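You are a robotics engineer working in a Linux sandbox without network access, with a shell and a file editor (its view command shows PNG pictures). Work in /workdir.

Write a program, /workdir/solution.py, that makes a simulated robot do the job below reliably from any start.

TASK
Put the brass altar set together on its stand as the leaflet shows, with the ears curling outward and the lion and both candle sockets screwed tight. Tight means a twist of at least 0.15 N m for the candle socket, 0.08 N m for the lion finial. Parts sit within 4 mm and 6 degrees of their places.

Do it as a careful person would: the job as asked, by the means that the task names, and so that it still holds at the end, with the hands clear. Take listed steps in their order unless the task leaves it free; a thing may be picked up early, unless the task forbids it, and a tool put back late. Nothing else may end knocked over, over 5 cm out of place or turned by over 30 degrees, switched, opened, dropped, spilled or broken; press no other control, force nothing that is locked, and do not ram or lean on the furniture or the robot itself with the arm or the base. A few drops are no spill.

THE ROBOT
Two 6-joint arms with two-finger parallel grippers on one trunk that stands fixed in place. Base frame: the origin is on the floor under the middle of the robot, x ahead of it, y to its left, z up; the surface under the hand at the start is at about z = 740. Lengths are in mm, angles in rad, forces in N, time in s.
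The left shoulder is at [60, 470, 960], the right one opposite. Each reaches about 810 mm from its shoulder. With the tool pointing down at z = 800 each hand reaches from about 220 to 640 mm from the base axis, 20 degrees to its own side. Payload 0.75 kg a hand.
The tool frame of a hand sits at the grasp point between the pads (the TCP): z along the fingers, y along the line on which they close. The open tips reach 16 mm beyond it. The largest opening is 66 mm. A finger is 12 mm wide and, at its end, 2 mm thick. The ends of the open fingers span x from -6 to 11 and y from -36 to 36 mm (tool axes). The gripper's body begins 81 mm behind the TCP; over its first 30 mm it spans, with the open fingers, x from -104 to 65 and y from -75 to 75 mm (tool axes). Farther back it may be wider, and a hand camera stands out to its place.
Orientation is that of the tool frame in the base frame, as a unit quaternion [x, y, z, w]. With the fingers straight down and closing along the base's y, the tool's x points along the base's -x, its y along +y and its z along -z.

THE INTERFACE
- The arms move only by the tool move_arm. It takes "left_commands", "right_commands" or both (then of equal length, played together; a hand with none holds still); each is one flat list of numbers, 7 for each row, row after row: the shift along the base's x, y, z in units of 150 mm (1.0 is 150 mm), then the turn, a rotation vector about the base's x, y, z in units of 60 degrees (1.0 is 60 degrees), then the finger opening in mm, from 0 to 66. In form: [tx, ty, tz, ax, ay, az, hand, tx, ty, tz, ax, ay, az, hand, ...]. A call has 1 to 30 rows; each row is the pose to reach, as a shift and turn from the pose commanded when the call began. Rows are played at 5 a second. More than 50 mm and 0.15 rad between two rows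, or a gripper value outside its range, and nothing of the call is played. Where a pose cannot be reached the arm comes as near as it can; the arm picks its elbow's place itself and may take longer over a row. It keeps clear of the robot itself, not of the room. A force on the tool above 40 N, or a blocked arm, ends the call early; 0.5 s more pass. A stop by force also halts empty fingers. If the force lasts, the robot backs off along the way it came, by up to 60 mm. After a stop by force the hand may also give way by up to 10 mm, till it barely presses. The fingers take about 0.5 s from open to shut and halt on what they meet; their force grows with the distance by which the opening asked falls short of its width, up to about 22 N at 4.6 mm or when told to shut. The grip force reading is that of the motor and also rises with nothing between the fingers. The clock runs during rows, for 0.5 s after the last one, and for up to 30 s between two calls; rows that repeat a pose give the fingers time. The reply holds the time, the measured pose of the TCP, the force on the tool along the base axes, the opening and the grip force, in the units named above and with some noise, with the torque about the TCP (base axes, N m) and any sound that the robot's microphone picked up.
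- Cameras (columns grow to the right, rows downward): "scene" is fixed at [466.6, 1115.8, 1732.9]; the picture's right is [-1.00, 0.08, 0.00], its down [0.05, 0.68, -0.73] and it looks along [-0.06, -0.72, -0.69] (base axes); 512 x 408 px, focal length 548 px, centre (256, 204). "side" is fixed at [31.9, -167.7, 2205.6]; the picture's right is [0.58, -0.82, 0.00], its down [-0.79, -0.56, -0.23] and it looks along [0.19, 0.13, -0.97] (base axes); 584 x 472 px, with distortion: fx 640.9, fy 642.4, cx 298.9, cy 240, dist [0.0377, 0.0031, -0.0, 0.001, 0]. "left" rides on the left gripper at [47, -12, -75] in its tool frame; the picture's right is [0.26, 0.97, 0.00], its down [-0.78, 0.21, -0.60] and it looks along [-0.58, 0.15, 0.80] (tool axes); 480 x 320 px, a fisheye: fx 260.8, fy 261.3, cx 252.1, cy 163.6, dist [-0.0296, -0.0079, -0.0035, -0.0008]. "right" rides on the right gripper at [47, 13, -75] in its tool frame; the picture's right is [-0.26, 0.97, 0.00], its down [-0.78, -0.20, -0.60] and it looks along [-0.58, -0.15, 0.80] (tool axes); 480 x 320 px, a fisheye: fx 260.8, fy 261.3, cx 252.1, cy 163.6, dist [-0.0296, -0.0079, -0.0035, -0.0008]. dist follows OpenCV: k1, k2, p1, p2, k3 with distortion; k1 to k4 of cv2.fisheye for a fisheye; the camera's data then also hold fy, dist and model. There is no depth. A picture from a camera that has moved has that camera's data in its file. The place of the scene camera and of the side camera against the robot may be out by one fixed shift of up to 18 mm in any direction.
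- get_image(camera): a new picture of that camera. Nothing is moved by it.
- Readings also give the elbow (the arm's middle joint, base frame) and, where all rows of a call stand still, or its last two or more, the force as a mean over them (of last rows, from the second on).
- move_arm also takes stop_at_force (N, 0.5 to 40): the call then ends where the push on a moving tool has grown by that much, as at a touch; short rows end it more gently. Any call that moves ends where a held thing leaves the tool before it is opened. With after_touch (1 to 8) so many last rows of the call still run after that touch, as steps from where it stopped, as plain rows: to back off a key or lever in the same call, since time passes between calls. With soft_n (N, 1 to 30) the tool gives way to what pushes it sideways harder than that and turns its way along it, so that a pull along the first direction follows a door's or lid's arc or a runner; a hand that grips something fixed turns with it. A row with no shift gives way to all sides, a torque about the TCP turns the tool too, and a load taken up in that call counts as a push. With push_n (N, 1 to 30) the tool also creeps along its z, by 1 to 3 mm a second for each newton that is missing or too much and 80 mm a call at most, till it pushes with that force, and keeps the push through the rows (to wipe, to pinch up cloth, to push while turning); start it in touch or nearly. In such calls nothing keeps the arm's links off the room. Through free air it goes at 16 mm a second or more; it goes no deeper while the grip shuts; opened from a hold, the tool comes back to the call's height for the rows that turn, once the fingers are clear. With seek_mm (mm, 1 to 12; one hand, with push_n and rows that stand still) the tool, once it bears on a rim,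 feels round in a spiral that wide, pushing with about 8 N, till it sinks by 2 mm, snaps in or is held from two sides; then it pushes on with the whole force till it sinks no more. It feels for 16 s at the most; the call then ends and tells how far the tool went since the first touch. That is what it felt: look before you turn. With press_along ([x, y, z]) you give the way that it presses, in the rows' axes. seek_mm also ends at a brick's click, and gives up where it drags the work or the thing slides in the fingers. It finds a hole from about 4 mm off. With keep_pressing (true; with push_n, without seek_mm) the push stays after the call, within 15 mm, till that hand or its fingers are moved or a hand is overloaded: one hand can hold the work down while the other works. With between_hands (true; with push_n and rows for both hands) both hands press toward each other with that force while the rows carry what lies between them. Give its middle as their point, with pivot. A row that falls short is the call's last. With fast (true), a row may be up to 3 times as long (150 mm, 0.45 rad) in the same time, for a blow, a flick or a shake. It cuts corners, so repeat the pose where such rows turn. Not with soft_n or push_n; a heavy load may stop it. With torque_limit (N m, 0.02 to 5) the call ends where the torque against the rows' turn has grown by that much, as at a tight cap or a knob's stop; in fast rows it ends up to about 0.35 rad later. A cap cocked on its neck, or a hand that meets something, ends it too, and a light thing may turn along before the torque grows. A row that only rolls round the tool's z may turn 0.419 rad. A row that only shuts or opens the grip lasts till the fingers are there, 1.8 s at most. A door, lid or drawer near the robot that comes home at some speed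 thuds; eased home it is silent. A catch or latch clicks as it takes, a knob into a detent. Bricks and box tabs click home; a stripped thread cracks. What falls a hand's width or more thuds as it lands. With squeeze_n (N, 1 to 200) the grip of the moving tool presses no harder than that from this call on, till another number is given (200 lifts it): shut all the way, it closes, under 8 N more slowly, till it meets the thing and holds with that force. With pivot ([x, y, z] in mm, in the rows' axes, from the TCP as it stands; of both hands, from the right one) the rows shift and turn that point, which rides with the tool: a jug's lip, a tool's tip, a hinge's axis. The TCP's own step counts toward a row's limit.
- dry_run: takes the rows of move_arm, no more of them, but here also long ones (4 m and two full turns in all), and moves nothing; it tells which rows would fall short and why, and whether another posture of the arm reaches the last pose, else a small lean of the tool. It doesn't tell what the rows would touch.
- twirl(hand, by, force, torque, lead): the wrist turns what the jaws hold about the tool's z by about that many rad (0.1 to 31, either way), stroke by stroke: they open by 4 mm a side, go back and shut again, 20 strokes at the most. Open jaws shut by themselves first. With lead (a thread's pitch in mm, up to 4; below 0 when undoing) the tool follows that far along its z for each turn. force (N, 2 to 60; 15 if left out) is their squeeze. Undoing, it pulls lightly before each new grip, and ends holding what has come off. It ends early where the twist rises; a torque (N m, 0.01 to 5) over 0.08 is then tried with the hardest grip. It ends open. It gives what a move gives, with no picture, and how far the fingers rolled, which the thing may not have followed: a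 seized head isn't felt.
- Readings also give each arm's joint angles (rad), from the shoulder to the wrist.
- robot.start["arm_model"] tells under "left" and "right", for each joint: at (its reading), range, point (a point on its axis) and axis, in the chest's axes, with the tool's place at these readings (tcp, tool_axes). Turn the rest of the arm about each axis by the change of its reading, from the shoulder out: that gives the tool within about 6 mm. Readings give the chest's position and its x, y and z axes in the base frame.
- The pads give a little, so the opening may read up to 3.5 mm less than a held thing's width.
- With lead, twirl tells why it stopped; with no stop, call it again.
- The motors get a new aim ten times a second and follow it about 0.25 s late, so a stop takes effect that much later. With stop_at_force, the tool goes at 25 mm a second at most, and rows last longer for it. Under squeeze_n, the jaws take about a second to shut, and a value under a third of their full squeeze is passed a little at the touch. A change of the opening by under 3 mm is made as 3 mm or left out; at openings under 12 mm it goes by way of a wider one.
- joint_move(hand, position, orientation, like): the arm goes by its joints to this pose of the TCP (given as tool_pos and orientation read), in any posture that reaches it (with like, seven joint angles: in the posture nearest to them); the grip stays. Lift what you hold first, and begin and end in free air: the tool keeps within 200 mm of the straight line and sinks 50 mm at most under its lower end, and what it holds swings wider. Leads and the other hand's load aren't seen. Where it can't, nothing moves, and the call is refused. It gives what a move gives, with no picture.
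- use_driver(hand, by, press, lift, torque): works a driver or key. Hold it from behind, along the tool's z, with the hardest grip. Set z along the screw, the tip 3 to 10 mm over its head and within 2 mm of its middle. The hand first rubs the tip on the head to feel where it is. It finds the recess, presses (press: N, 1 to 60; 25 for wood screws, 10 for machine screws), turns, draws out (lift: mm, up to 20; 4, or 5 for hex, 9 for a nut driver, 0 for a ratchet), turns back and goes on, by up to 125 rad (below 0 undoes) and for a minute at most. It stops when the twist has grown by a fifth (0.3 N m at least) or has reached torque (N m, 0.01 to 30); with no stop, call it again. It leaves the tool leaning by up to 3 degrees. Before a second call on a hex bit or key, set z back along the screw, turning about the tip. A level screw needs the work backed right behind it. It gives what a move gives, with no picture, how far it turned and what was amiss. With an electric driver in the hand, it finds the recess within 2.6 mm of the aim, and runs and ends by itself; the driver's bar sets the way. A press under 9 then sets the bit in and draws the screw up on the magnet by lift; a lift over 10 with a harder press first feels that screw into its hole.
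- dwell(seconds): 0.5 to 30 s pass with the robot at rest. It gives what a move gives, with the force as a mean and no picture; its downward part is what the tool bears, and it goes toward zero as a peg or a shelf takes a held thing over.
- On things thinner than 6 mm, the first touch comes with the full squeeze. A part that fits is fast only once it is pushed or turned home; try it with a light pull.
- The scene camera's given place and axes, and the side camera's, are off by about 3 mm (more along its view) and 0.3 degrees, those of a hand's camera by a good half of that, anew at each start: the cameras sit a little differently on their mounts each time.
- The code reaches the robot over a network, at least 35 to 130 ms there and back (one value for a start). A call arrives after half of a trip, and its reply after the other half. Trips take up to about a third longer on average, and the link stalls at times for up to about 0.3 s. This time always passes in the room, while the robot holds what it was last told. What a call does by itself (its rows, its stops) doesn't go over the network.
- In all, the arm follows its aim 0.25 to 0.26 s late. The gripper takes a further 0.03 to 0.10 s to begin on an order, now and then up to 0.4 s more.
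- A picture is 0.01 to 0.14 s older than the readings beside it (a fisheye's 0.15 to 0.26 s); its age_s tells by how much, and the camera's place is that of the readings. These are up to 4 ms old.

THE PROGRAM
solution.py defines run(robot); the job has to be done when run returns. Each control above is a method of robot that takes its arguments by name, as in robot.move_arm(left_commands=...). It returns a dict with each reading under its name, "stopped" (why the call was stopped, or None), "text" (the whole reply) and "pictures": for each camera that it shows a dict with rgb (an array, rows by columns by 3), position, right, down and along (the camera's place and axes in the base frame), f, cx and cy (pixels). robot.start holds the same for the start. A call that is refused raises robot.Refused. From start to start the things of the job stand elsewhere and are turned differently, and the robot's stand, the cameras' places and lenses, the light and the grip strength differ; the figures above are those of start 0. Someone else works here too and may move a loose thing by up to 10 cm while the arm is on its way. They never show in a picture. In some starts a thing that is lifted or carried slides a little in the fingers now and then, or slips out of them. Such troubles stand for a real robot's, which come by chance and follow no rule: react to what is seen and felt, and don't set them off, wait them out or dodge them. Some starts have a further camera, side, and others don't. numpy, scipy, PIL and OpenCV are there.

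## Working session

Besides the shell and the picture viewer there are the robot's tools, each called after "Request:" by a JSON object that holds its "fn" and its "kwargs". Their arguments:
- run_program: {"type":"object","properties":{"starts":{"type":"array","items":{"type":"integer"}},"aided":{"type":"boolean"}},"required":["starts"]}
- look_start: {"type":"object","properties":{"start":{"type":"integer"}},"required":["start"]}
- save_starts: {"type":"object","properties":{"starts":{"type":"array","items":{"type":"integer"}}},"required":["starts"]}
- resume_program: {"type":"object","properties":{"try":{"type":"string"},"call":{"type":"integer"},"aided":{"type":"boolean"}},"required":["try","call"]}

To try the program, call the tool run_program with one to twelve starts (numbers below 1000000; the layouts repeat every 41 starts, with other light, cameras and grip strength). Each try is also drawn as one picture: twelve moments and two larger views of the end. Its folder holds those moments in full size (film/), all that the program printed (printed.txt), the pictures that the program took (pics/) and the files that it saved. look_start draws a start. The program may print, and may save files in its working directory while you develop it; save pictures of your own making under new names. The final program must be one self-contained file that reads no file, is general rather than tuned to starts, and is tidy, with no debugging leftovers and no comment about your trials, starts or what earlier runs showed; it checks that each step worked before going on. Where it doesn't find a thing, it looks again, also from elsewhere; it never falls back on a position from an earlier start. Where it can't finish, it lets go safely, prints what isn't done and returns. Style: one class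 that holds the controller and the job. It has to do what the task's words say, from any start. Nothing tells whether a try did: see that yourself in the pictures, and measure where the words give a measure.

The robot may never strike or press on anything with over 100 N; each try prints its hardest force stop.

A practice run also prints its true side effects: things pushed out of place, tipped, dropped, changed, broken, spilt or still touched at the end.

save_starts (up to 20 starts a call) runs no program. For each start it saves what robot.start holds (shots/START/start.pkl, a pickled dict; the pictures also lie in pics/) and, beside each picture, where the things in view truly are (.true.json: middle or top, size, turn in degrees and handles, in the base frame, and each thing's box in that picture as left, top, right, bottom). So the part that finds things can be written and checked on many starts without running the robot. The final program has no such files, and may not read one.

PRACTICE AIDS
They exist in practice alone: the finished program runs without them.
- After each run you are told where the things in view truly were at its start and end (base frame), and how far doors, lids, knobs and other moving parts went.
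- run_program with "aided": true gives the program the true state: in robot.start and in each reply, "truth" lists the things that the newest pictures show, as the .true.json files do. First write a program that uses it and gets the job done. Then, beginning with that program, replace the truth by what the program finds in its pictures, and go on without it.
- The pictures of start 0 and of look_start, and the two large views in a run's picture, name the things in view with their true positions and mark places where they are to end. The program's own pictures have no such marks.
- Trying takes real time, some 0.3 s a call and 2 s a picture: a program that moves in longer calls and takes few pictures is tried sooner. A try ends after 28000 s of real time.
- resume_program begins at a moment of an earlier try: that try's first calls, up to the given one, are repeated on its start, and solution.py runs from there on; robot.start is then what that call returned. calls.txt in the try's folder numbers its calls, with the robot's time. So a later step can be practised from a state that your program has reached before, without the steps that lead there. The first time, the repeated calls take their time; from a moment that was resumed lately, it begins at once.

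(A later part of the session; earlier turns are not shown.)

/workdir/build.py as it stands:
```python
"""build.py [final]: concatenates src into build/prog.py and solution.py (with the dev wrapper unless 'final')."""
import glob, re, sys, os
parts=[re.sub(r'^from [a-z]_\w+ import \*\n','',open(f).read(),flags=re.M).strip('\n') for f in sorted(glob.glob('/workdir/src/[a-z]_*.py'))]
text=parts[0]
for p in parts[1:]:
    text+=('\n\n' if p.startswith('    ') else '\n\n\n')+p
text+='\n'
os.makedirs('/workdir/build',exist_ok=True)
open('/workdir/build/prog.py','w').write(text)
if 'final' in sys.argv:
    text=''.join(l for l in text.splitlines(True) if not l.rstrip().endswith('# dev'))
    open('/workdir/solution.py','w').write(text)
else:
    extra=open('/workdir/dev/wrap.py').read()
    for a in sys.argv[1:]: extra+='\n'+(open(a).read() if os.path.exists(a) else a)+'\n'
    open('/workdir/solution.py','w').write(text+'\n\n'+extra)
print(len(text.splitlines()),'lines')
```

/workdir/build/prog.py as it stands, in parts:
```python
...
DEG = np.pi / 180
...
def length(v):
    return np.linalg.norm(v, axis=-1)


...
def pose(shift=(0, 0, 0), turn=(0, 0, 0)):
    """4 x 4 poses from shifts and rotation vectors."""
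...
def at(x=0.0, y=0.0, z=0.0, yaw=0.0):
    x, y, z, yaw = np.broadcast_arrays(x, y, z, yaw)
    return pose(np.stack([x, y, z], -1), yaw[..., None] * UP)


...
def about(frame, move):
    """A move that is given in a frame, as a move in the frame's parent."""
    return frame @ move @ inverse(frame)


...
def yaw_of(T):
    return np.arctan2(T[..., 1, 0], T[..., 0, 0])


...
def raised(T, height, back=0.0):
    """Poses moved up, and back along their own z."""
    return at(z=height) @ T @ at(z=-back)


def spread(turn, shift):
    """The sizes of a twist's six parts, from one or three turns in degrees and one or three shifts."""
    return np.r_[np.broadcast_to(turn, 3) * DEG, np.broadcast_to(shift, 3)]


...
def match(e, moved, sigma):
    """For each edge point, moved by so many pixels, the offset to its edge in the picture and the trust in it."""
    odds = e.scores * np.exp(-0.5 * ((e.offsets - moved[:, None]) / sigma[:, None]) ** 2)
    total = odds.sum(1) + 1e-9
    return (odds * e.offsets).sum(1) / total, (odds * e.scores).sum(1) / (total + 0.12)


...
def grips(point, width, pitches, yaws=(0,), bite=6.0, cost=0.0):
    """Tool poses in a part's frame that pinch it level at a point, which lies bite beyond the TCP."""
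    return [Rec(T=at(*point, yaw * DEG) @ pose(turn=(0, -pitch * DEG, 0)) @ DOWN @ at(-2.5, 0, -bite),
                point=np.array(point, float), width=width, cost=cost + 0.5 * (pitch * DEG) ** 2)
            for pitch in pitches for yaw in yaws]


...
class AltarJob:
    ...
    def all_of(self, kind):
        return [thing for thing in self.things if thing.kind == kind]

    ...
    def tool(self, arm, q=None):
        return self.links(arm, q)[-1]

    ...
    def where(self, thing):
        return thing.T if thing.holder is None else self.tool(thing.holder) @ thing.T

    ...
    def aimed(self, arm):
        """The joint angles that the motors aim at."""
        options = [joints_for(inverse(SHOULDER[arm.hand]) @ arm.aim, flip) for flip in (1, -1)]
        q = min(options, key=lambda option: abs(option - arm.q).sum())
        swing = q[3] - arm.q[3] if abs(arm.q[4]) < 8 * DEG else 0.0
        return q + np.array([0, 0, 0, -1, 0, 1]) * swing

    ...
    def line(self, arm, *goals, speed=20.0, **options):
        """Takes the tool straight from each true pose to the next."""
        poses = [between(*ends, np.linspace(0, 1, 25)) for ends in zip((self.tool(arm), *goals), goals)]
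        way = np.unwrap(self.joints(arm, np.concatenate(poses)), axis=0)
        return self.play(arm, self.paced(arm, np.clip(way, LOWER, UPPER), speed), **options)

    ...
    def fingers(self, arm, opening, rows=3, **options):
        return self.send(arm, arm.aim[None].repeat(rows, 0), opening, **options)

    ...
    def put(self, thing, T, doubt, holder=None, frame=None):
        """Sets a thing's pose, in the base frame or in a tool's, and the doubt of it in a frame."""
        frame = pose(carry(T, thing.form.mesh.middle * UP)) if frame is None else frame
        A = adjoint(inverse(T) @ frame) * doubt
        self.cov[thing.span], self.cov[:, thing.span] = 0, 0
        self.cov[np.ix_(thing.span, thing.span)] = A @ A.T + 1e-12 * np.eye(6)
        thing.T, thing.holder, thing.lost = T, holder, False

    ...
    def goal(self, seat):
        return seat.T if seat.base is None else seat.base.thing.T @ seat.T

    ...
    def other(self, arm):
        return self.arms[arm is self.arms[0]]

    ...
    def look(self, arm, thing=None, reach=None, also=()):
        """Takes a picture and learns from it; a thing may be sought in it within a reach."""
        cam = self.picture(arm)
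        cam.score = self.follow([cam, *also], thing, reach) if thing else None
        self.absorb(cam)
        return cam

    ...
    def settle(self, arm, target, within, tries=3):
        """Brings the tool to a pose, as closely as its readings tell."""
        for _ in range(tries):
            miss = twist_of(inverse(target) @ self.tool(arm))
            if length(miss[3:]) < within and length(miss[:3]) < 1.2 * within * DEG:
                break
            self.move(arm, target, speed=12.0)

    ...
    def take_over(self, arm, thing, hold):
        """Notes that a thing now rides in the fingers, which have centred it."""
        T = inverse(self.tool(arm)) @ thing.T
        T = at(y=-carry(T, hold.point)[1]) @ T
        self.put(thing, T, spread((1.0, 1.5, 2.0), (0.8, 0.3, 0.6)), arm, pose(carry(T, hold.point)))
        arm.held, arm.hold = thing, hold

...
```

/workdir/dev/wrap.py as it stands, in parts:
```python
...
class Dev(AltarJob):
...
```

```bash
cd /workdir && cat src/f_plan.py src/g_work.py
```

```text
    # ------------------------------------------------------------ planning

    def solids(self, without=()):
        """The solids of the things that stand about."""
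        return [(thing.T @ place, half, corner) for thing in self.things for place, half, corner in thing.form.solids
                if not (thing.lost or thing.holder or any(thing is other for other in without))]

    def fixed_solids(self, arm, parked=False):
        """The table, the robot's platform and the other arm, as it stands or at its rest."""
        other = self.other(arm)
        links = self.links(other, REST * MIRROR[other.hand] if parked else None)
        limbs = [(links[5] @ at(-20, 0, -105), np.array([88, 78, 122]), 30)]
        limbs += [(links[link] @ at(z=150), np.array([55, 55, 195]), 55) for link in (1, 2)]
        return [solid(2000, 2000, 0, TABLE_Z)] + ROBOT_SOLIDS + limbs

    def free_space(self, T, balls, solids):
        """For each pose, how far balls that ride on it are from the solids and from things that aren't of the job."""
        cells = np.rint((carry(T, balls[:, :3]) - np.r_[GRID[0, 0], TABLE_Z + CELL]) / (2 * CELL)).astype(int)
        room = self.room[tuple(np.moveaxis(np.clip(cells, 0, np.array(self.room.shape) - 1), -1, 0))]
        return np.minimum(clearance(T, balls, solids), (room - balls[:, 3] - CELL).min(-1))

    def strain(self, arm, P):
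        """How awkward tool poses are for an arm's joints."""
        q = self.joints(arm, P)
        ends = ramp(q - LOWER, *MARGINS[0]) + ramp(UPPER - q, *MARGINS[1])
        return 1.5 * ends.sum(-1) + 2 * ramp(q[..., 4], 7 * DEG, 28 * DEG) + 0.15 * q[..., 3] ** 2 + 0.03 * q[..., 5] ** 2

    def crowding(self, arm, P, opening, thing, bases):
        """How closely the arm passes other things at these tool poses; the fingers may be near the thing's bases."""
        fixed, others = self.fixed_solids(arm, True), self.solids([thing, *bases])
        below = [(base.T @ place, half, corner) for base in bases for place, half, corner in base.form.solids]
        cost = 2 * ramp(self.free_space(P, GRIPPER_BALLS, fixed + others + below), 3, 25)
        rows = np.flatnonzero(np.isfinite(cost))
        P, fingers = P[rows], finger_balls(opening)
        links = self.links(arm, self.joints(arm, P))
        cost[rows] += (2 * ramp(self.free_space(P, fingers, others + fixed[1:]), 1.5, 14)
                       + 0.5 * ramp(clearance(P, fingers, below + fixed[:1]), 0, 5)
                       + sum(ramp(self.free_space(links[link], balls, fixed + others + below), 8, 35)
                             for link, balls in LINK_BALLS))
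        return cost

    def grip_costs(self, arm, thing, places, holds, rise, bases=(), keep=24):
        """The cost of each hold at each place, and of the way up from it, for each of the places' like turns."""
        P = places[:, None] @ np.array([hold.T for hold in holds])[:, None]
        stages = [(0, 0), (rise + 20, 0), (35, 35), (17, 17)] + [(h, 0) for h in np.arange(25, rise + 10, 30)]
        cost = self.strain(arm, P)
        for stage in stages[1:3]:
            rows = np.isfinite(cost)
            cost[rows] = np.maximum(cost[rows], self.strain(arm, raised(P[rows], *stage)))
        cost[cost > np.sort(cost, -1)[..., min(keep, cost.shape[-1]) - 1, None]] = np.inf
        widths, worst = np.array([hold.width for hold in holds])[:, None], np.zeros(cost.shape)
        for width, stage in itertools.product(np.unique(widths), stages):
            rows = np.isfinite(cost + worst) & (widths == width)
            if rows.any():
                worst[rows] = np.maximum(worst[rows], self.crowding(arm, raised(P[rows], *stage), opening_for(width),
                                                                    thing, bases))
        return cost + worst

    def goal(self, seat):
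        return seat.T if seat.base is None else seat.base.thing.T @ seat.T

    def turns_at(self, seat, thing):
        """The ways in which a thing may be turned in a seat."""
        count = 24 if seat.twist else thing.form.turns
        return at(yaw=np.arange(count) * 2 * np.pi / count)

    def bases_of(self, seat):
        """The things under a seat."""
        bases = [] if seat.base is None else [seat.base.thing] + self.bases_of(seat.base)
        return bases + [s.thing for s in self.seats if seat.base is s.base and s.done and s.T[2, 3] < seat.T[2, 3]]

    def pick_costs(self, arm, thing):
        places = thing.T @ at(yaw=np.arange(thing.form.turns) * 2 * np.pi / thing.form.turns)
        bases, rise = (self.bases_of(thing.seat), thing.seat.rise) if thing.seat else ([], 15)
        bases = bases + [rack for rack in self.all_of("rack") if not rack.lost and thing.kind in ("ear", "candle")]
        return self.grip_costs(arm, thing, places[None], thing.form.holds, rise, bases)[0], places

    def seat_costs(self, arm, thing, seat, holds):
        places = self.goal(seat) @ self.turns_at(seat, thing)
        return self.grip_costs(arm, thing, places[None], holds, seat.rise, self.bases_of(seat))[0]

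    def spare_places(self, thing, count):
        """Poses at which a thing could be set down on the table."""
        form = thing.form
        cells = GRID[::2, ::2][self.bare > form.mesh.radius + 15]
        cells = cells[(cells[:, 0] > 240) & (length(cells - (400, 0)) < 520)]
        cells = cells[self.rng.permutation(len(cells))[:12 * count]]
        apart = clearance(at(*cells.T, TABLE_Z + 10), np.zeros((1, 4)), self.solids([thing]), 150.0)
        cells = cells[apart > form.footing + 22][:count]
        rests = np.array(form.rests[:1] if lean_of(form.rests[0]) < 0.1 else form.rests)
        yaws = self.rng.uniform(0, 2 * np.pi, len(cells))
        return at(*cells.T, TABLE_Z, yaws) @ rests[self.rng.integers(len(rests), size=len(cells))]

    def plan(self, thing, seat, shun=(), relay=True):
        """The cheapest way for a thing to its seat: straight, or by way of a place on the table where it is taken
        anew. Gives the cost and the first leg's arm, hold and seat."""
        holds = thing.form.holds
        own = np.array([hold.cost for hold in holds])
        picks = np.array([self.pick_costs(arm, thing)[0].min(1) + own for arm in self.arms])
        for hand, index in shun:
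            picks[HANDS.index(hand), index] += 1.0
        ends = np.array([self.seat_costs(arm, thing, seat, holds).min(1) for arm in self.arms])
        a, h = np.unravel_index(np.argmin(picks + ends), picks.shape)
        best = Rec(cost=picks[a, h] + ends[a, h], arm=self.arms[a], hold=h, seat=seat, thing=thing)
        if not relay or best.cost < RELAY_COST + 1.5:
            return best
        places = self.spare_places(thing, 70 if thing.form.turns > 2 else 300)
        turned = places[:, None] @ at(yaw=np.arange(thing.form.turns) * 2 * np.pi / thing.form.turns)
        there = np.full((len(places),) + picks.shape, np.inf)
        for a, arm in enumerate(self.arms):
            useful = np.flatnonzero(np.isfinite(picks[a]) | np.isfinite(ends[a]))
            if len(useful) and len(places):
                there[:, a, useful] = self.grip_costs(arm, thing, turned, [holds[h] for h in useful], 15, keep=3).min(2)
        onward = (there + ends + own).min((1, 2), initial=np.inf)
        way = 0.002 * length(places[:, :3, 3] - thing.T[:3, 3])
        total = there + picks + (RELAY_COST + np.minimum(onward, 40) + way)[:, None, None]
        if total.min(initial=np.inf) < best.cost:
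            p, a, h = np.unravel_index(np.argmin(total), total.shape)
            spot = Rec(kind=thing.kind, base=None, T=places[p], rise=0.0, play=2.0, twist=0.0)
            return Rec(cost=total[p, a, h], arm=self.arms[a], hold=h, seat=spot, thing=thing)
        return best

    def route(self, arm, q, opening):
        """The shortest of some ways to these joint angles that keeps clear of everything, and its room to spare.
        An empty hand keeps high; a load stays low."""
        balls = np.r_[GRIPPER_BALLS, finger_balls(arm.gap if arm.held else max(opening, arm.gap))]
        if arm.held:
            balls = np.r_[balls, np.c_[carry(arm.held.T, arm.held.form.balls[:, :3]), np.full(24, 3.0)]]
        solids, lift = self.solids() + self.fixed_solids(arm), np.array([0, -1, 0.15, 0, 0.85, 0]) * DEG
        ways = [[arm.q + a * lift, q + b * lift] for a, b in itertools.product((0, 3, 6, 10, 15, 22, 30), repeat=2)]
        ways += [[end + self.rng.uniform(0, 35) * lift + self.rng.normal(0, size, 6) * [4, 6, 12, 10, 15, 15] * DEG
                  for end in (arm.q, q)] for size in np.linspace(0.3, 2, 120)]
        ways = [np.array([arm.q, *np.clip(way, *ROOMY), q]) for way in ways]
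        best = (-np.inf, None)
        for stops in sorted(ways, key=lambda way: length(np.diff(way, axis=0) * [3, 3, 2, 1, 1, 0.5]).sum()):
            count = np.ceil(length(np.diff(stops, axis=0) * [3, 3, 2, 1, 1, 0.6]) / (6 * DEG)).astype(int) + 1
            links = self.links(arm, np.concatenate([np.linspace(*ends, n) for *ends, n in zip(stops, stops[1:], count)]))
            space = np.min([self.free_space(links[link], b, solids) for link, b in LINK_BALLS + [(5, balls)]], 0)
            height = (carry(links[5], balls[:, :3])[..., 2] - balls[:, 3]).min(1) - TABLE_Z
            first, last = (length(links[5][:, :3, 3] - links[5][end, :3, 3]) for end in (0, -1))
            spare = space + 3 - np.minimum(np.minimum(space[0] + 0.15 * first, space[-1] + 0.15 * last), 28)
            if not arm.held:
                wanted = np.minimum(np.minimum(height[0] + 0.6 * first, height[-1] + 0.6 * last), 190)
                spare = np.minimum(spare, 0.05 * (height - wanted + 30))
            best = max(best, (spare.min() + 3 * min(space.min() - min(space[0], space[-1], 3), 0), stops[1:]),
                       key=lambda entry: entry[0])
            if best[0] >= 0:
                break
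        return best

    def travel(self, arm, q, opening=None):
        opening = arm.opening if opening is None else opening
        spare, stops = self.route(arm, q, opening)
        if spare < -3: self.say("travel spare", round(spare, 1))  # dev
        if spare < -20:
            raise RuntimeError(f"the {arm.hand} arm has no free way")
        if self.swing(arm, stops, 24.0 if arm.held else 36.0, opening=opening):
            raise RuntimeError(f"the {arm.hand} arm was stopped on its way")

    def other(self, arm):
        return self.arms[arm is self.arms[0]]

    def park(self, arm):
        if abs(arm.q - REST * MIRROR[arm.hand]).max() > 6 * DEG:
            self.travel(arm, REST * MIRROR[arm.hand])

    def viewpoint(self, arm, points, shunned=(), steep=0.0, nearest=140.0):
        """Joint angles, with a free way there, at which an arm's camera shows some points well: from across the
        shunned lines of sight, and with a sight that falls by about so much. None if there are none."""
        count, middle = 8000, np.mean(points, 0)
        sight = unit(self.rng.normal(size=(count, 3)))
        sight[:, 2] = -abs(sight[:, 2])
        far = self.rng.uniform(nearest, nearest + 300, count)
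        right = unit(cross(sight, self.rng.normal(size=(count, 3))))
        eye = pose(middle - far[:, None] * sight)
        eye[:, :3, :3] = np.stack([right, cross(sight, right), sight], -1)
        P = eye @ pose(turn=(-14 * DEG, 0, 0)) @ inverse(arm.mount)
        cost = 0.5 * self.strain(arm, P) + far / 80 + 4 * (sight[:, 2] + steep) ** 2
        cost += sum(3 * (sight @ line) ** 2 for line in shunned)
        order = np.argsort(cost)[:500]
        order = order[np.isfinite(cost[order])]
        P, eye, cost = P[order], eye[order, :3, 3], cost[order]
        solids, q = self.solids() + self.fixed_solids(arm), self.joints(arm, P)
        links, other = self.links(arm, q), self.other(arm)
        for link, balls in LINK_BALLS + [(5, np.r_[GRIPPER_BALLS, finger_balls(66)])]:
            cost += ramp(self.free_space(links[link], balls, solids), 25, 40)
        balls = np.r_[GRIPPER_BALLS, finger_balls(other.gap)]
        spots = carry(self.tool(other), balls[:, :3])
        for point in points:
            rays = unit(eye - point)
            reach = np.clip((spots - point) @ rays.T, 0, 500)
            miss = length((spots - point)[:, None] - reach[..., None] * rays) - balls[:, 3:]
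            marks = pose(point + rays[:, None] * np.arange(16, 220, 6)[:, None])
            hidden = (miss.min(0) < 1) | (clearance(marks, np.zeros((1, 4)), self.solids(), 5.0).min(1) < 0)
            cost += 6.0 * hidden / len(points)
        return next((q[k] for k in np.argsort(cost)[:6] if np.isfinite(cost[k]) and self.route(arm, q[k], 66)[0] > -8),
                    None)
    # ------------------------------------------------------------ looking

    def survey(self):
        """Pictures of the whole table from both hands."""
        cams = []
        for arm, other in (self.arms, self.arms[::-1]):
            self.swing(other, [REST * MIRROR[other.hand]], opening=66)
            for q in SURVEY * MIRROR[arm.hand]:
                self.swing(arm, [q], opening=66)
                cams.append(self.picture(arm))
        return cams

    def study(self, cams):
        self.find_stand(cams)
        self.search(cams)
        self.reabsorb(cams)
        self.search(cams)
        self.search(cams, split=True)
        self.map_room([self.pose_camera(cam) for cam in cams])

    def follow(self, cams, thing, reach):
        """Allows for a thing having shifted within a reach, and moves it to where it suits the pictures clearly
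        better. Returns how well it suits them."""
        local = inverse(self.tool(thing.holder)) if thing.holder else np.eye(4)
        T, shape = self.where(thing), thing.form.mesh
        frame = self.tool(thing.holder) @ PADS if thing.holder else pose(T[:3, 3])
        cams = [self.pose_camera(cam, thing) for cam in cams]
        stay = best_pose(cams, shape, T, frame, 0 * reach, self.rng, 1, 1)[1]
        moved, score = best_pose(cams, shape, T, frame, reach, self.rng, 5)
        if score > max(stay + 0.13, 0.35):
            self.say("follow", thing.kind, round(stay, 2), round(score, 2), twist_of(inverse(frame) @ moved @ inverse(T) @ frame) / spread(1, 1))  # dev
            self.put(thing, local @ moved, 0.25 * reach, thing.holder, local @ frame)
            return score
        self.loosen(thing, 0.06 * reach, local @ frame)
        return stay

    def look(self, arm, thing=None, reach=None, also=()):
        """Takes a picture and learns from it; a thing may be sought in it within a reach."""
        cam = self.picture(arm)
        cam.score = self.follow([cam, *also], thing, reach) if thing else None
        self.absorb(cam)
        return cam

    # ------------------------------------------------------------ taking and placing

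    def move(self, arm, *goals, **options):
        """A straight move that has to get there."""
        stopped = self.line(arm, *goals, **options)
        if stopped or length(self.tool(arm)[:3, 3] - goals[-1][:3, 3]) > 9:
            raise RuntimeError(f"the {arm.hand} hand was stopped short")

    def settle(self, arm, target, within, tries=3):
        """Brings the tool to a pose, as closely as its readings tell."""
        for _ in range(tries):
            miss = twist_of(inverse(target) @ self.tool(arm))
            if length(miss[3:]) < within and length(miss[:3]) < 1.2 * within * DEG:
                break
            self.move(arm, target, speed=12.0)

    def pick(self, arm, thing, index):
        hold = thing.form.holds[index]
        costs, places = self.pick_costs(arm, thing)
        grasp = inverse(thing.T) @ places[costs[index].argmin()] @ hold.T
        self.park(self.other(arm))
        self.travel(arm, self.joints(arm, raised(thing.T @ grasp, 35, 35)), opening_for(hold.width))
        for back in (35, 0):
            self.settle(arm, raised(thing.T @ grasp, back, back), 1.0 + back / 3, 2)
            cam = self.look(arm, thing, spread((0, 0, 8 * (thing.form.turns < 3)), (6, 6, 0)))
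            self.say("pick", back, "score", round(cam.score, 2), "off", twist_of(inverse(raised(thing.T @ grasp, back, back)) @ self.tool(arm)) / spread(1, 1))  # dev
        self.settle(arm, thing.T @ grasp, 0.8, 2)
        before = self.tool(arm)  # dev
        self.fingers(arm, 0)
        self.say("gap", arm.gap, "of", hold.width, "moved", twist_of(inverse(before) @ self.tool(arm)) / spread(1, 1))  # dev
        if not hold.width - 6 < arm.gap < hold.width + 5:
            raise RuntimeError(f"the fingers missed the {thing.kind}")
        self.take_over(arm, thing, hold)
        self.move(arm, raised(self.tool(arm), (thing.seat.rise if thing.seat else 15) + 20), speed=10.0)
        cam = self.look(arm, thing, SLIDE)
        self.say("held", round(cam.score, 2), "in hand", twist_of(grasp @ thing.T) / spread(1, 1), "gap", arm.gap, "F", arm.force)  # dev

    def take_over(self, arm, thing, hold):
        """Notes that a thing now rides in the fingers, which have centred it."""
        T = inverse(self.tool(arm)) @ thing.T
        T = at(y=-carry(T, hold.point)[1]) @ T
        self.put(thing, T, spread((1.0, 1.5, 2.0), (0.8, 0.3, 0.6)), arm, pose(carry(T, hold.point)))
        arm.held, arm.hold = thing, hold

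    def offset(self, thing, seat):
        """Where a thing's foot is against its seat, along the base's axes."""
        return self.where(thing)[:3, 3] - self.goal(seat)[:3, 3]

    def align(self, arm, seat, target, shunned):
        """Brings the held thing just over its seat's mouth, while the other hand watches from the side."""
        thing, viewer = arm.held, self.other(arm)
        self.settle(arm, target(seat.rise + 6), 1.5)
        own = self.look(arm, thing, SLIDE)
        foot = self.where(thing)[:3, 3]
        points = [foot + 4 * UP, foot - 10 * UP, carry(self.where(thing), thing.form.mesh.middle)]
        shunned = shunned or [unit(foot - own.T[:3, 3])]
        q = self.viewpoint(viewer, points, shunned[-2:], 0.3) if seat.base else None
        if q is not None:
            self.travel(viewer, q, 66)
            before = self.offset(thing, seat)  # dev
            cam = self.look(viewer, thing, SLIDE, [own])
            self.say("view", round(own.score, 2), round(cam.score, 2), "sight", unit(foot - cam.T[:3, 3]), length(foot - cam.T[:3, 3]).round(), "cos", (unit(foot - cam.T[:3, 3]) @ shunned[0]).round(2), "changed", self.offset(thing, seat) - before)  # dev
            shunned = shunned + [unit(foot - cam.T[:3, 3])]
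        for attempt in range(6):
            self.move(arm, target(seat.rise + 10), target(seat.rise + 2.5), speed=5.0)
            self.look(arm if q is None or attempt % 2 else viewer)
            self.say("hover", self.offset(thing, seat) - seat.rise * UP, "lean", (lean_of(self.where(thing)) / DEG).round(1))  # dev
            if length(self.offset(thing, seat)[:2]) < seat.play * (1 + 0.1 * attempt) and lean_of(self.where(thing)) < 1.2 * DEG:
                break
        return shunned

    def place(self, arm, seat):
        thing, shunned = arm.held, []
        hold = Rec(T=inverse(thing.T), width=arm.hold.width)
        turn = self.turns_at(seat, thing)[self.seat_costs(arm, thing, seat, [hold])[0].argmin()]

        def target(height):
            return raised(self.goal(seat) @ turn @ inverse(thing.T), height)

        def tell(what):  # dev
            self.say(what, "off", twist_of(inverse(self.goal(seat) @ turn) @ self.where(thing)) / spread(1, 1), "F", arm.force, "gap", arm.gap)  # dev

        self.travel(arm, self.joints(arm, target(seat.rise + 20)))
        for attempt in range(4):
            shunned = self.align(arm, seat, target, shunned)
            self.line(arm, target(max(seat.rise - 9, -3)), speed=3.0, learn=False)
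            tell("entered")  # dev
            if seat.twist or self.offset(thing, seat)[2] < max(seat.rise - 4, 3.5) or not seat.base:
                break
            self.line(arm, target(seat.rise + 8), speed=5.0, learn=False)
        else:
            raise RuntimeError(f"the {thing.kind} doesn't go in")
        if seat.twist:
            self.look(self.other(arm))
            tell("seen")  # dev
            self.turn = turn  # dev
            self.mark("screw")  # dev
        self.park(self.other(arm))
        if seat.twist:
            self.screw(arm, seat)
        elif seat.rise > 6:
            self.line(arm, target(-3), speed=8.0, learn=False)
            tell("down")  # dev
        self.let_go(arm, seat)
        self.move(arm, raised(self.tool(arm), 35, 35), speed=10.0)
        cam = self.look(arm, thing, spread(3, 4))
        tell(f"left {cam.score:.2f}")  # dev
        if seat.rise > 30:
            self.move(arm, raised(self.tool(arm), seat.rise - 30))

    def screw(self, arm, seat):
        pass

    def let_go(self, arm, seat):
        thing = arm.held
        T = self.where(thing)
        self.fingers(arm, opening_for(arm.hold.width))
        arm.held = None
        if seat.base is not None:
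            T = righted(T)
            thing.seat, seat.thing, seat.done = seat, thing, True
        self.put(thing, T, spread((0.3, 0.3, 1.5), (1, 1, 1.5)) if seat.base else spread(2, 1.5), frame=pose(T[:3, 3]))

    def next_leg(self, seats):
        """The best first leg toward these seats, which are for one kind of part."""
        things = [thing for thing in self.all_of(seats[0].kind) if not thing.seat and not thing.lost]
        legs = [[self.plan(thing, seat, relay=False) for seat in seats] for thing in things]
        pairings = [list(zip(order, range(len(seats)))) for order in itertools.permutations(range(len(things)))]
        pairs = min(pairings, key=lambda pairs: sum(min(legs[t][s].cost, 12) for t, s in pairs))
        t, s = min(pairs, key=lambda pair: legs[pair[0]][pair[1]].cost)
        return self.plan(things[t], seats[s]) if legs[t][s].cost > RELAY_COST + 1.5 else legs[t][s]

    def work(self):
        if self.room is None:
            self.study(self.survey())
        while not all(seat.done for seat in self.seats):
            kind = next(seat.kind for seat in self.seats if not seat.done)
            self.mark(kind)  # dev
            leg = self.next_leg([seat for seat in self.seats if seat.kind == kind and not seat.done])
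            self.say("leg", leg.arm.hand, "cost", round(leg.cost, 2), "pitch", np.round(lean_of(leg.thing.form.holds[leg.hold].T @ DOWN) / DEG), "hold", leg.hold, "relay" if leg.seat.base is None else "")  # dev
            if leg.cost == np.inf:
                raise RuntimeError("no way")
            self.pick(leg.arm, leg.thing, leg.hold)
            self.place(leg.arm, leg.seat)


def run(robot):
    AltarJob(robot).work()
```

```bash
cd /workdir && cat dev/wrap.py dev/off.py dev/sh.py dev/x_screw.py dev/x_noears.py dev/plan1.py dev/util.py; ls runs; cat runs/015_start19/printed.txt | tail -30
```

```text
import pickle, time, os, sys, traceback, copy
np.set_printoptions(precision=2, suppress=True, linewidth=200)
RESUME = None


def pack(reply):
    r = dict(reply)
    r['pictures'] = {c: {**p, 'rgb': cv2.imencode('.png', np.asarray(p['rgb']))[1]} for c, p in reply.get('pictures', {}).items()}
    return r


class Logged:
    def __init__(s, robot):
        s.robot, s.start, s.Refused, s.count, s.wall = robot, robot.start, robot.Refused, 0, 0.0
        s.f = open('log.pkl', 'wb'); s.truth = {}; s.clock = 0
        s.put('start', {}, robot.start)

    def put(s, name, k, r):
        pickle.dump(('call', s.count, name, k, pack(r)), s.f); s.f.flush()
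        s.clock = r.get('clock', s.clock)
        if r.get('truth'): s.truth = r['truth']

    def __getattr__(s, name):
        def call(**k):
            t = time.time(); s.count += 1
            r = getattr(s.robot, name)(**k); s.wall += time.time() - t
            s.put(name, k, r)
            return r
        return call


class Dev(AltarJob):
    def state(s):
        d = {k: v for k, v in vars(s).items() if k not in ('robot',)}
        forms = [t.form for t in s.things]
        for t in s.things: t.form = None
        b = pickle.dumps(d)
        for t, f in zip(s.things, forms): t.form = f
        return b

    def restore(s, b):
        vars(s).update(pickle.loads(b))
        for t in s.things: t.form = KINDS[t.kind]

    def mark(s, tag, *more):
        import zlib
        print(f'== {s.robot.count} t={s.robot.clock:.0f} cpu={time.process_time():.0f} {tag}', flush=True)
        open(f'state_{s.robot.count}.z', 'wb').write(zlib.compress(s.state(), 1))

    def say(s, *a):
        print(f'[{s.robot.count}]', *a, flush=True)

    def picture(s, arm):
        cam = super().picture(arm); cam.call = s.robot.count
        return cam

    def absorb(s, cam, *a, **k):
        before = [(None if t.lost else inverse(s.pose_camera(cam).T) @ s.where(t)) for t in s.things]
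        out = super().absorb(cam, *a, **k)
        if hasattr(s.robot, 'f'):
            pickle.dump(('seen', getattr(cam, 'call', 0), cam.arm.hand, cam.T, [T for _, T in cam.bodies[:4]],
                         [(t.kind, b, inverse(cam.T) @ s.where(t), t.fit, t.holder is not None) for t, b in zip(s.things, before) if not t.lost]), s.robot.f)
        return out


def run(robot):
    t0 = time.time()
    robot = Logged(robot)
    if RESUME:
        import zlib
        job = Dev.__new__(Dev); job.robot = robot; robot.count = RESUME[1]
        job.restore(zlib.decompress(open(f'/workdir/runs/{RESUME[0]}/state_{RESUME[1]}.z', 'rb').read()))
    else:
        job = Dev(robot)
    try:
        job.work()
    except Exception:
        print(traceback.format_exc()[-1500:])
    job.mark('end')
    print(f'wall {time.time() - t0:.0f} in calls {robot.wall:.0f}')
import sys; sys.path[:0]=['/workdir/build','/workdir/dev']
from prog import *
from util import save, grid, truth, start
import glob, zlib
exec(open('/workdir/dev/wrap.py').read().split('def run(')[0])
NAMES={'altar stand':'stand','candlestick foot':'foot','brass baluster':'baluster','wax catcher':'catcher','brass sleeve':'sleeve','altar candle':'candle','brass incense burner':'burner','burner ear':'ear','burner lid':'lid','candle socket':'socket','lion finial':'lion'}
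def folder(tag): return sorted(glob.glob(f'/workdir/runs/{tag}*'),key=len)[0] if not os.path.isdir(f'/workdir/runs/{tag}') else f'/workdir/runs/{tag}'
def log(tag):
    calls={}; seen={}
    with open(folder(tag)+'/log.pkl','rb') as f:
        while True:
            try: r=pickle.load(f)
            except Exception: break
            if r[0]=='call': calls[r[1]]=r[2:]
            else: seen[r[1]]=r[2:]
    return calls,seen
def unpack(r):
    r=dict(r); r['pictures']={c:{**p,'rgb':cv2.imdecode(p['rgb'],1)} for c,p in r['pictures'].items()}; return r
class Replay:
    Refused=RuntimeError
    def __init__(s,calls,count=0): s.calls=calls; s.count=count; s.start=unpack(calls[min(calls)][2]); s.clock=0
    def __getattr__(s,name):
        if name=='f': raise AttributeError
        def call(**k):
            s.count+=1; assert s.calls[s.count][0]==name,(s.count,name); return unpack(s.calls[s.count][2])
        return call
class Off(Dev):
    def mark(s,*a): pass
def state(tag,n):
    job=Off.__new__(Off); job.restore(zlib.decompress(open(f'{folder(tag)}/state_{n}.z','rb').read())); job.robot=Replay(log(tag)[0],n); return job
def surveyed(tag):
    job=Off(Replay(log(tag)[0])); return job,job.survey()
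def compare(job,tr):
    st=job.things[0]; ts=[t for t in tr if t['name']=='altar stand'][0]
    d=np.array(ts['centre'])[:2]-st.T[:2,3]; out=f'shift {d.round(1)} dyaw {wrap(ts["yaw"]-yaw_of(st.T)/DEG,180):.2f} '
    for t in job.things[1:]:
        if t.lost: out+=f' {t.kind}:LOST'; continue
        c=[x for x in tr if NAMES[x['name']]==t.kind]
        if not c: continue
        V=t.form.mesh.V; mid=carry(job.where(t),(V.min(0)+V.max(0))/2)
        e=min((np.array(x['centre'])[:2]-mid[:2]-d for x in c),key=length)
        out+=f' {t.kind[:3]}:{length(e):.1f}'
    return out
def overlay(p,bodies,s=2,colors=None):
    cam=read_camera(p); im=cv2.resize(np.array(p['rgb']),None,fx=s,fy=s,interpolation=cv2.INTER_CUBIC)
    e=visible_edges(cam,bodies,range(len(bodies)),2.5)
    if e is not None:
        for (u,v),b in zip(e.uv,e.body):
            cv2.circle(im,(int((u+.5)*s*4),int((v+.5)*s*4)),2 if s<3 else 4,(0,255,0) if bodies[b][0] in FINGERS[:0] or any(bodies[b][0] is f for f in FINGERS) else (255,0,255),-1,shift=2)
    return im
def shot(L,n,s=2,before=False,plain=False):
    calls,seen=L; p=list(unpack(calls[n][2])['pictures'].values())[0]
    if plain or n not in seen: im=cv2.resize(np.array(p['rgb']),None,fx=s,fy=s,interpolation=cv2.INTER_CUBIC)
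    else:
        hand,T,F,th=seen[n]
        im=overlay(p,list(zip(FINGERS*2,F))+[(KINDS[k].mesh,b if before else a) for k,b,a,fit,held in th if b is not None or not before],s)
    cv2.putText(im,str(n),(5,18),0,.6,(255,255,0),2); return im
def topview(job,s=4):
    h=(job.room<1).sum(2)*8; im=np.zeros(h.shape+(3,),np.uint8); im[...,1]=np.clip(job.bare,0,60)*1.5+30*(job.bare>0); im[...,0]=np.clip(h*0.7+60*(h>0),0,255)
    im=cv2.resize(im,None,fx=s,fy=s,interpolation=cv2.INTER_NEAREST)
    for t in job.things:
        if t.lost: continue
        P=carry(job.where(t),t.form.mesh.V); uv=((P[:,:2]-GRID[0,0])/8+.5)[:,::-1]*s
        cv2.polylines(im,[cv2.convexHull(uv.astype(np.int32))],True,(255,255,0),1)
    return np.ascontiguousarray(im[::-1,::-1])
PAL=np.array([(0,0,0),(255,220,0),(120,60,20),(255,0,0),(255,170,140),(60,60,60),(0,160,160),(0,0,255)])
def classes(cam): return np.clip(np.tensordot(cam.stuff/255,PAL,(0,0)),0,255).astype(np.uint8)
import re
def notes(r): return [l[:220] for l in r['text'].split('\n') if not re.match(r'(left|right)(_| joints allow)|clock|chest',l)]
def qof(r,h): return np.array(r[h+'_joint angles'])[JOINTS]*SENSE[h]
from off import *
L=log(sys.argv[1]); args=sys.argv[2:]; s=1; cols=4; kw={}
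ns=[]
for a in args:
    if a.startswith('s='): s=float(a[2:])
    elif a.startswith('c='): cols=int(a[2:])
    elif a in('plain','before'): kw[a]=True
    elif '-' in a: lo,hi=map(int,a.split('-')); ns+=[n for n in L[0] if lo<=n<=hi and L[0][n][0]=='get_image']
    else: ns.append(int(a))
save('a.png',grid([shot(L,n,s,**kw) for n in ns],cols))
import re
def notes(r): return [l[:300] for l in r['text'].split('\n') if not re.match(r'(left|right)(_| joints allow)|clock|chest',l)]
def work(s):
    arm=next(a for a in s.arms if a.held); viewer=s.other(arm); t=arm.held; seat=next(x for x in s.seats if x.kind=='lion'); h=arm.hand
    def tell(w):
        G=s.goal(seat); W=s.where(t); print(f'[{s.robot.count}]',w,'off',(W[:3,3]-G[:3,3]),'yaw',round(yaw_of(W)/DEG),'lean',round(lean_of(W)/DEG,1),'tool',s.tool(arm)[:3,3]-G[:3,3],'roll',round(arm.q[5]/DEG),'F',arm.force,'M',arm.torque,'gap',arm.gap,t.fit)
    s.let_go(arm,seat); s.move(arm,raised(s.tool(arm),35,35),speed=10.0); s.look(viewer); s.look(arm); tell('released')
    vq=viewer.q.copy(); s.park(viewer)
    holds=grips((0,0,5.5),27.6,(0,),(0,180),12); P=np.array([righted(t.T)@x.T for x in holds]); q=s.joints(arm,P); print(q/DEG); k=abs(q[:,5]).argmin(); P=P[k]
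    s.travel(arm,s.joints(arm,raised(P,65)),46); s.settle(arm,raised(P,65),1.0,4); s.look(arm); P=righted(t.T)@holds[k].T
    s.settle(arm,raised(P,30),1.0); s.settle(arm,P,0.7); s.look(arm); tell('at')
    pts=carry(t.T,[(0,0,0),(0,0,10),(0,0,30)]); q=s.viewpoint(viewer,pts,[],0.2)
    if q is not None: s.travel(viewer,q,66)
    s.look(viewer); s.mark('ready')
    if MODE=='twirl':
      for i in range(14):
        r=s.note(s.robot.twirl(hand=h,by=np.pi,force=20,torque=0.12,lead=1.0)); s.forget_aim(arm); print(notes(r))
        s.look(viewer,t,spread((1,1,180),(1,1,2))); tell(f'twirl {i}')
        if 'ris' in r['text'] or 'tight' in r['text']: break
    else:
      C=pose(t.T[:3,3]); P=s.tool(arm)
      for i in range(12):
        s.fingers(arm,0); s.take_over(arm,t,holds[k]); tell('shut'); dz=s.tool(arm)[2,3]-P[2,3]
        for j in range(2):
            s.line(arm,raised(about(C,at(yaw=-(j+1)*45*DEG))@P,dz-0.5*(j+1)),speed=30.0,learn=False); s.look(viewer); tell('turned')
        W=s.where(t); s.fingers(arm,44); arm.held=None; s.put(t,W,spread((1,1,5),1),frame=pose(W[:3,3]))
        P=raised(P,W[2,3]-C[2,3]); C=pose(np.r_[C[:2,3],W[2,3]]); s.line(arm,P,speed=30.0)
Dev.work=work
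_w=Dev.work
def work(s):
    s.seats=[x for x in s.seats if x.kind not in ('ear','candle')]
    _w(s)
Dev.work=work
"""Plans all steps on layouts from the truth (no motion)."""
from off import *
def layout(n):
    class R: start=start(n)
    job=Off(R); tr=truth(n); job.robot=Replay({0:(0,0,pack(start(n)))})
    for x in tr:
        t=next(t for t in job.all_of(NAMES[x['name']]) if t.lost); V=t.form.mesh.V; mid=(V.min(0)+V.max(0))/2
        T=at(*x['centre'][:2],TABLE_Z+5*(t.kind in('ear','candle')),x['yaw']*DEG)@at(-mid[0],-mid[1])
        job.put(t,T,spread(1,1))
    c=[t.T[:3,3] for t in job.all_of('candle')]; e=job.all_of('ear')[0]
    job.put(job.all_of('rack')[0],at(*np.mean(c,0)[:2],TABLE_Z,yaw_of(e.T)),spread(1,1))
    st=job.things[0].T; cells=GRID[::2,::2]; X,Y=cells[...,0],cells[...,1]
    near=min(t.T[0,3] for t in job.things if not t.lost)-45
    far=max([near+440]+[t.T[0,3]+t.form.footing+8 for t in job.things if not t.lost and -420<t.T[1,3]<100 and t.kind not in('stand','rack')])
    taken=(X>far)&(Y>-400)&(Y<70); table=(X>near)&(X<near+700)&(Y>-600)&(Y<680)
    job.room=ndimage.distance_transform_edt(~np.repeat(taken[...,None],42,2),8).astype(np.float32); job.bare=ndimage.distance_transform_edt(table&~taken,8)
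    for t in job.things:
        if t.lost:
            P=job.spare_places(t,50); P=P[length(P[:,:3,3]-st[:3,3]).argsort()[8]]
            if t.kind=='lion': P=P@t.form.rests[1]
            job.put(t,P,spread(1,1))
    return job
def simulate(job):
    out=''; tries=0
    while not all(s.done for s in job.seats):
        kind=next(s.kind for s in job.seats if not s.done); seats=[s for s in job.seats if s.kind==kind and not s.done]
        leg=job.next_leg(seats); t=leg.thing; h=t.form.holds[leg.hold]
        pitch=lean_of(h.T@DOWN)/DEG*np.sign(-h.T[2,0]+1e-9)
        if leg.cost>2 or leg.seat.base is None: out+=f' {kind[:3]}{"*"*(leg.seat.base is None)}:{leg.arm.hand[0]}{pitch:.0f}/w{h.width:.0f}={leg.cost:.1f}'
        tries+=1
        seat=leg.seat if leg.cost<np.inf and tries<4 else seats[0]
        t.T=job.goal(seat)
        if seat.base is not None: t.seat,seat.thing,seat.done=seat,t,True; tries=0
    return out
if __name__=='__main__':
  for n in map(int,sys.argv[1:]):
    t=time.time(); print(n,simulate(layout(n)),f'{time.time()-t:.0f}s',flush=True)
import pickle, json, glob, os, numpy as np, cv2
def start(n): return pickle.load(open(f'/workdir/shots/{n}/start.pkl','rb'))
def truth(n):
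    out=[]
    for f in sorted(glob.glob(f'/workdir/shots/{n}/pics/*.true.json')):
        for t in json.load(open(f))['things']:
            if not any(t['name']==o['name'] and t['centre']==o['centre'] for o in out): out.append(t)
    return out
def save(name,rgb,s=1):
    if s!=1: rgb=cv2.resize(rgb,None,fx=s,fy=s,interpolation=cv2.INTER_CUBIC)
    cv2.imwrite('/workdir/v/'+name,rgb[...,::-1])
def runlog(tag):
    d=sorted(glob.glob(f'/workdir/runs/{tag}*'))[-1]; return pickle.load(open(d+'/log.pkl','rb'))
def pics(L):
    out=[]; last=L[0]
    for r in L[1:]:
        if 'left_tool_pos' in r: last=r
        for c,p in r.get('pictures',{}).items(): out.append((c,p,last,r))
    return out
def grid(ims,n):
    ims=list(ims)
    while len(ims)%n: ims.append(ims[0]*0)
    return np.vstack([np.hstack(ims[i:i+n]) for i in range(0,len(ims),n)])
004_start1
005_start0
006_start0
007_start0
008_start0
009_start12
009_start3
009_start5
009_start8
010_start3
010_start5
011_start1
011_start17
011_start2
011_start6
012_start12
012_start19
013_start12
013_start19
013_start2
014_start12
014_start19
014_start3
015_start19
[136] released off [ 0.33 -0.31  6.27] yaw 2 lean 0.4 tool [ 1.16 44.05 49.79] roll -51 F [ 5.  -3.3 -2.8] M [ 0.04 -0.06  0.16] gap 43.2 0.67413884472708
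[[-48.87  43.64  49.37  -2.14  86.02 -49.65]
 [-49.28  42.72  51.05  -2.14  85.25 129.95]]
[150] at off [ 0.1  -0.12  6.19] yaw 3 lean 0.4 tool [ 2.44 -0.6  25.13] roll -49 F [ 7.8 -8.7 -0.5] M [ 0.02  0.08 -0.04] gap 46.2 0.4730158730158732
== 152 t=290 cpu=2 ready
['fingers rolled: 0.733', 'strokes: 2', 'stopped: the twist at the wrist rose to the torque asked for']
[154] twirl 0 off [ 0.13 -0.06  6.21] yaw -6 lean 0.4 tool [-0.47  0.54 24.21] roll 18 F [-2.77  3.52 -0.98] M [-0.09  0.01 -0.06] gap 42.4 0.6402614379084965
== 154 t=305 cpu=2 end
wall 43 in calls 42
```

```bash
cd /workdir/dev && export OMP_NUM_THREADS=1 && python sh.py 015_start19 132-154 s=1.3 c=3 && cat ../runs/015_start19/calls.txt | tail -30 | cut -c1-200
```

```text
125 248.2 s move_arm
126 248.4 s get_image
127 250.4 s move_arm
128 250.6 s get_image
129 252.7 s move_arm
130 252.8 s get_image
131 255.3 s move_arm
132 255.4 s get_image
133 256.9 s move_arm
134 259.3 s move_arm
135 259.5 s get_image
136 259.7 s get_image
137 264.7 s move_arm
138 270.0 s move_arm
139 271.2 s move_arm
140 272.4 s move_arm
141 273.7 s move_arm
142 274.9 s move_arm
143 275.0 s get_image
144 277.2 s move_arm
145 278.5 s move_arm
146 279.5 s move_arm
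147 281.3 s move_arm
148 282.6 s move_arm
149 283.6 s move_arm
150 283.7 s get_image
151 289.5 s move_arm
152 289.6 s get_image
153 304.7 s twirl
154 304.8 s get_image
```

View /workdir/v/a.png

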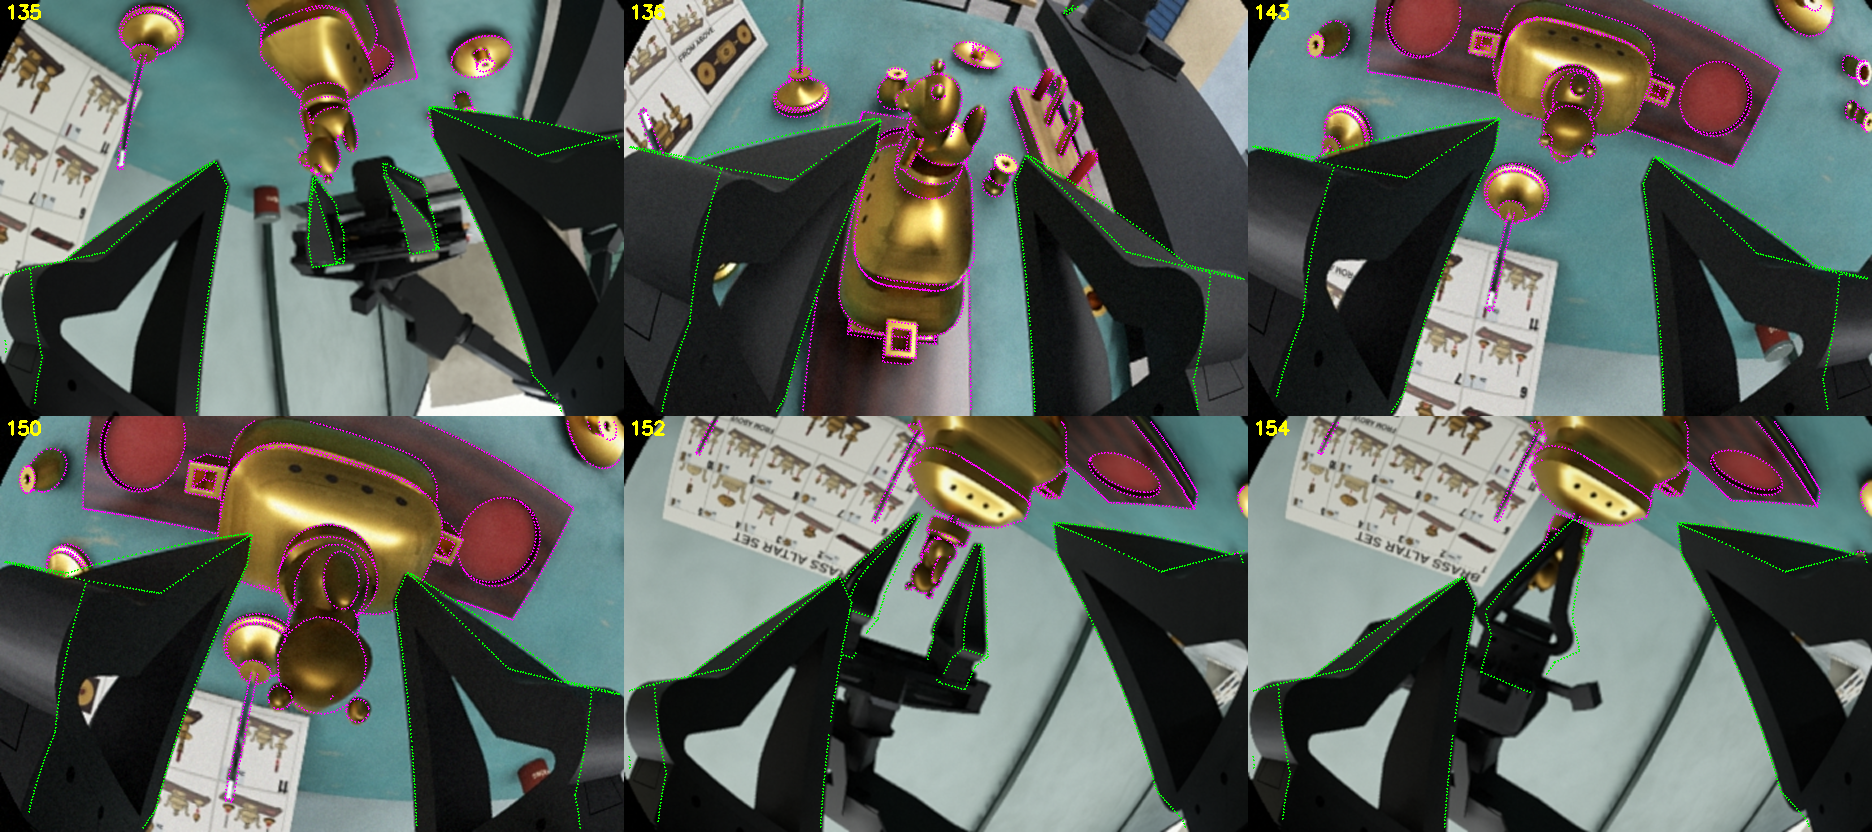

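```bash
cd /workdir && cat > dev/x_screw2.py <<'EOF'
import re
def notes(r): return [l[:300] for l in r['text'].split('\n') if not re.match(r'(left|right)(_| joints allow)|clock|chest',l)]
def work(s):
    arm=max(s.arms,key=lambda a:-length(s.tool(a)[:3,3]-s.all_of('lion')[0].T[:3,3])); viewer=s.other(arm); t=s.all_of('lion')[0]; seat=next(x for x in s.seats if x.kind=='lion'); h=arm.hand
    def tell(w):
        G=s.goal(seat); W=s.where(t); print(f'[{s.robot.count}]',w,'off',(W[:3,3]-G[:3,3]),'yaw',round(yaw_of(W)/DEG),'tool',s.tool(arm)[:3,3]-G[:3,3],'roll',round(arm.q[5]/DEG,1),'aim',round(s.aimed(arm)[5]/DEG,1),'F',arm.force,'M',arm.torque,'gap',arm.gap,arm.squeeze)
    hold=grips((0,0,5.5),27.6,(0,),(0,180),12)[0]
    C=pose(t.T[:3,3]); P=s.tool(arm)
    a0=arm.q[5]/DEG
    P=about(C,at(yaw=(a0+135)*DEG))@P
    s.line(arm,P,speed=40.0); tell('back')
    for j in range(3):
        s.line(arm,about(C,at(yaw=-(j+1)*30*DEG))@P,speed=30.0,learn=False); tell('free')
    s.line(arm,P,speed=40.0); tell('back')
    for i in range(5):
        s.settle(arm,P,0.6)
        s.fingers(arm,0); s.take_over(arm,t,hold); tell('shut'); dz=s.tool(arm)[2,3]-P[2,3]
        for j in range(6):
            s.line(arm,raised(about(C,at(yaw=-(j+1)*45*DEG))@P,dz-1.0-0.15*(j+1)),speed=30.0,learn=False); tell('turned')
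        W=s.where(t); s.fingers(arm,44); arm.held=None; s.put(t,W,spread((1,1,10),(1,1,2)),frame=pose(W[:3,3]))
        s.look(arm); s.look(viewer)
        s.line(arm,about(C,at(yaw=-135*DEG))@P,speed=40.0); s.look(arm); s.look(viewer); tell('mid')
        P=raised(P,t.T[2,3]-C[2,3]); C=pose(np.r_[C[:2,3],t.T[2,3]]); s.line(arm,P,speed=40.0)
Dev.work=work
EOF
python build.py "RESUME=('015_start19',152)" dev/x_screw2.py
```

```text
1507 lines
```

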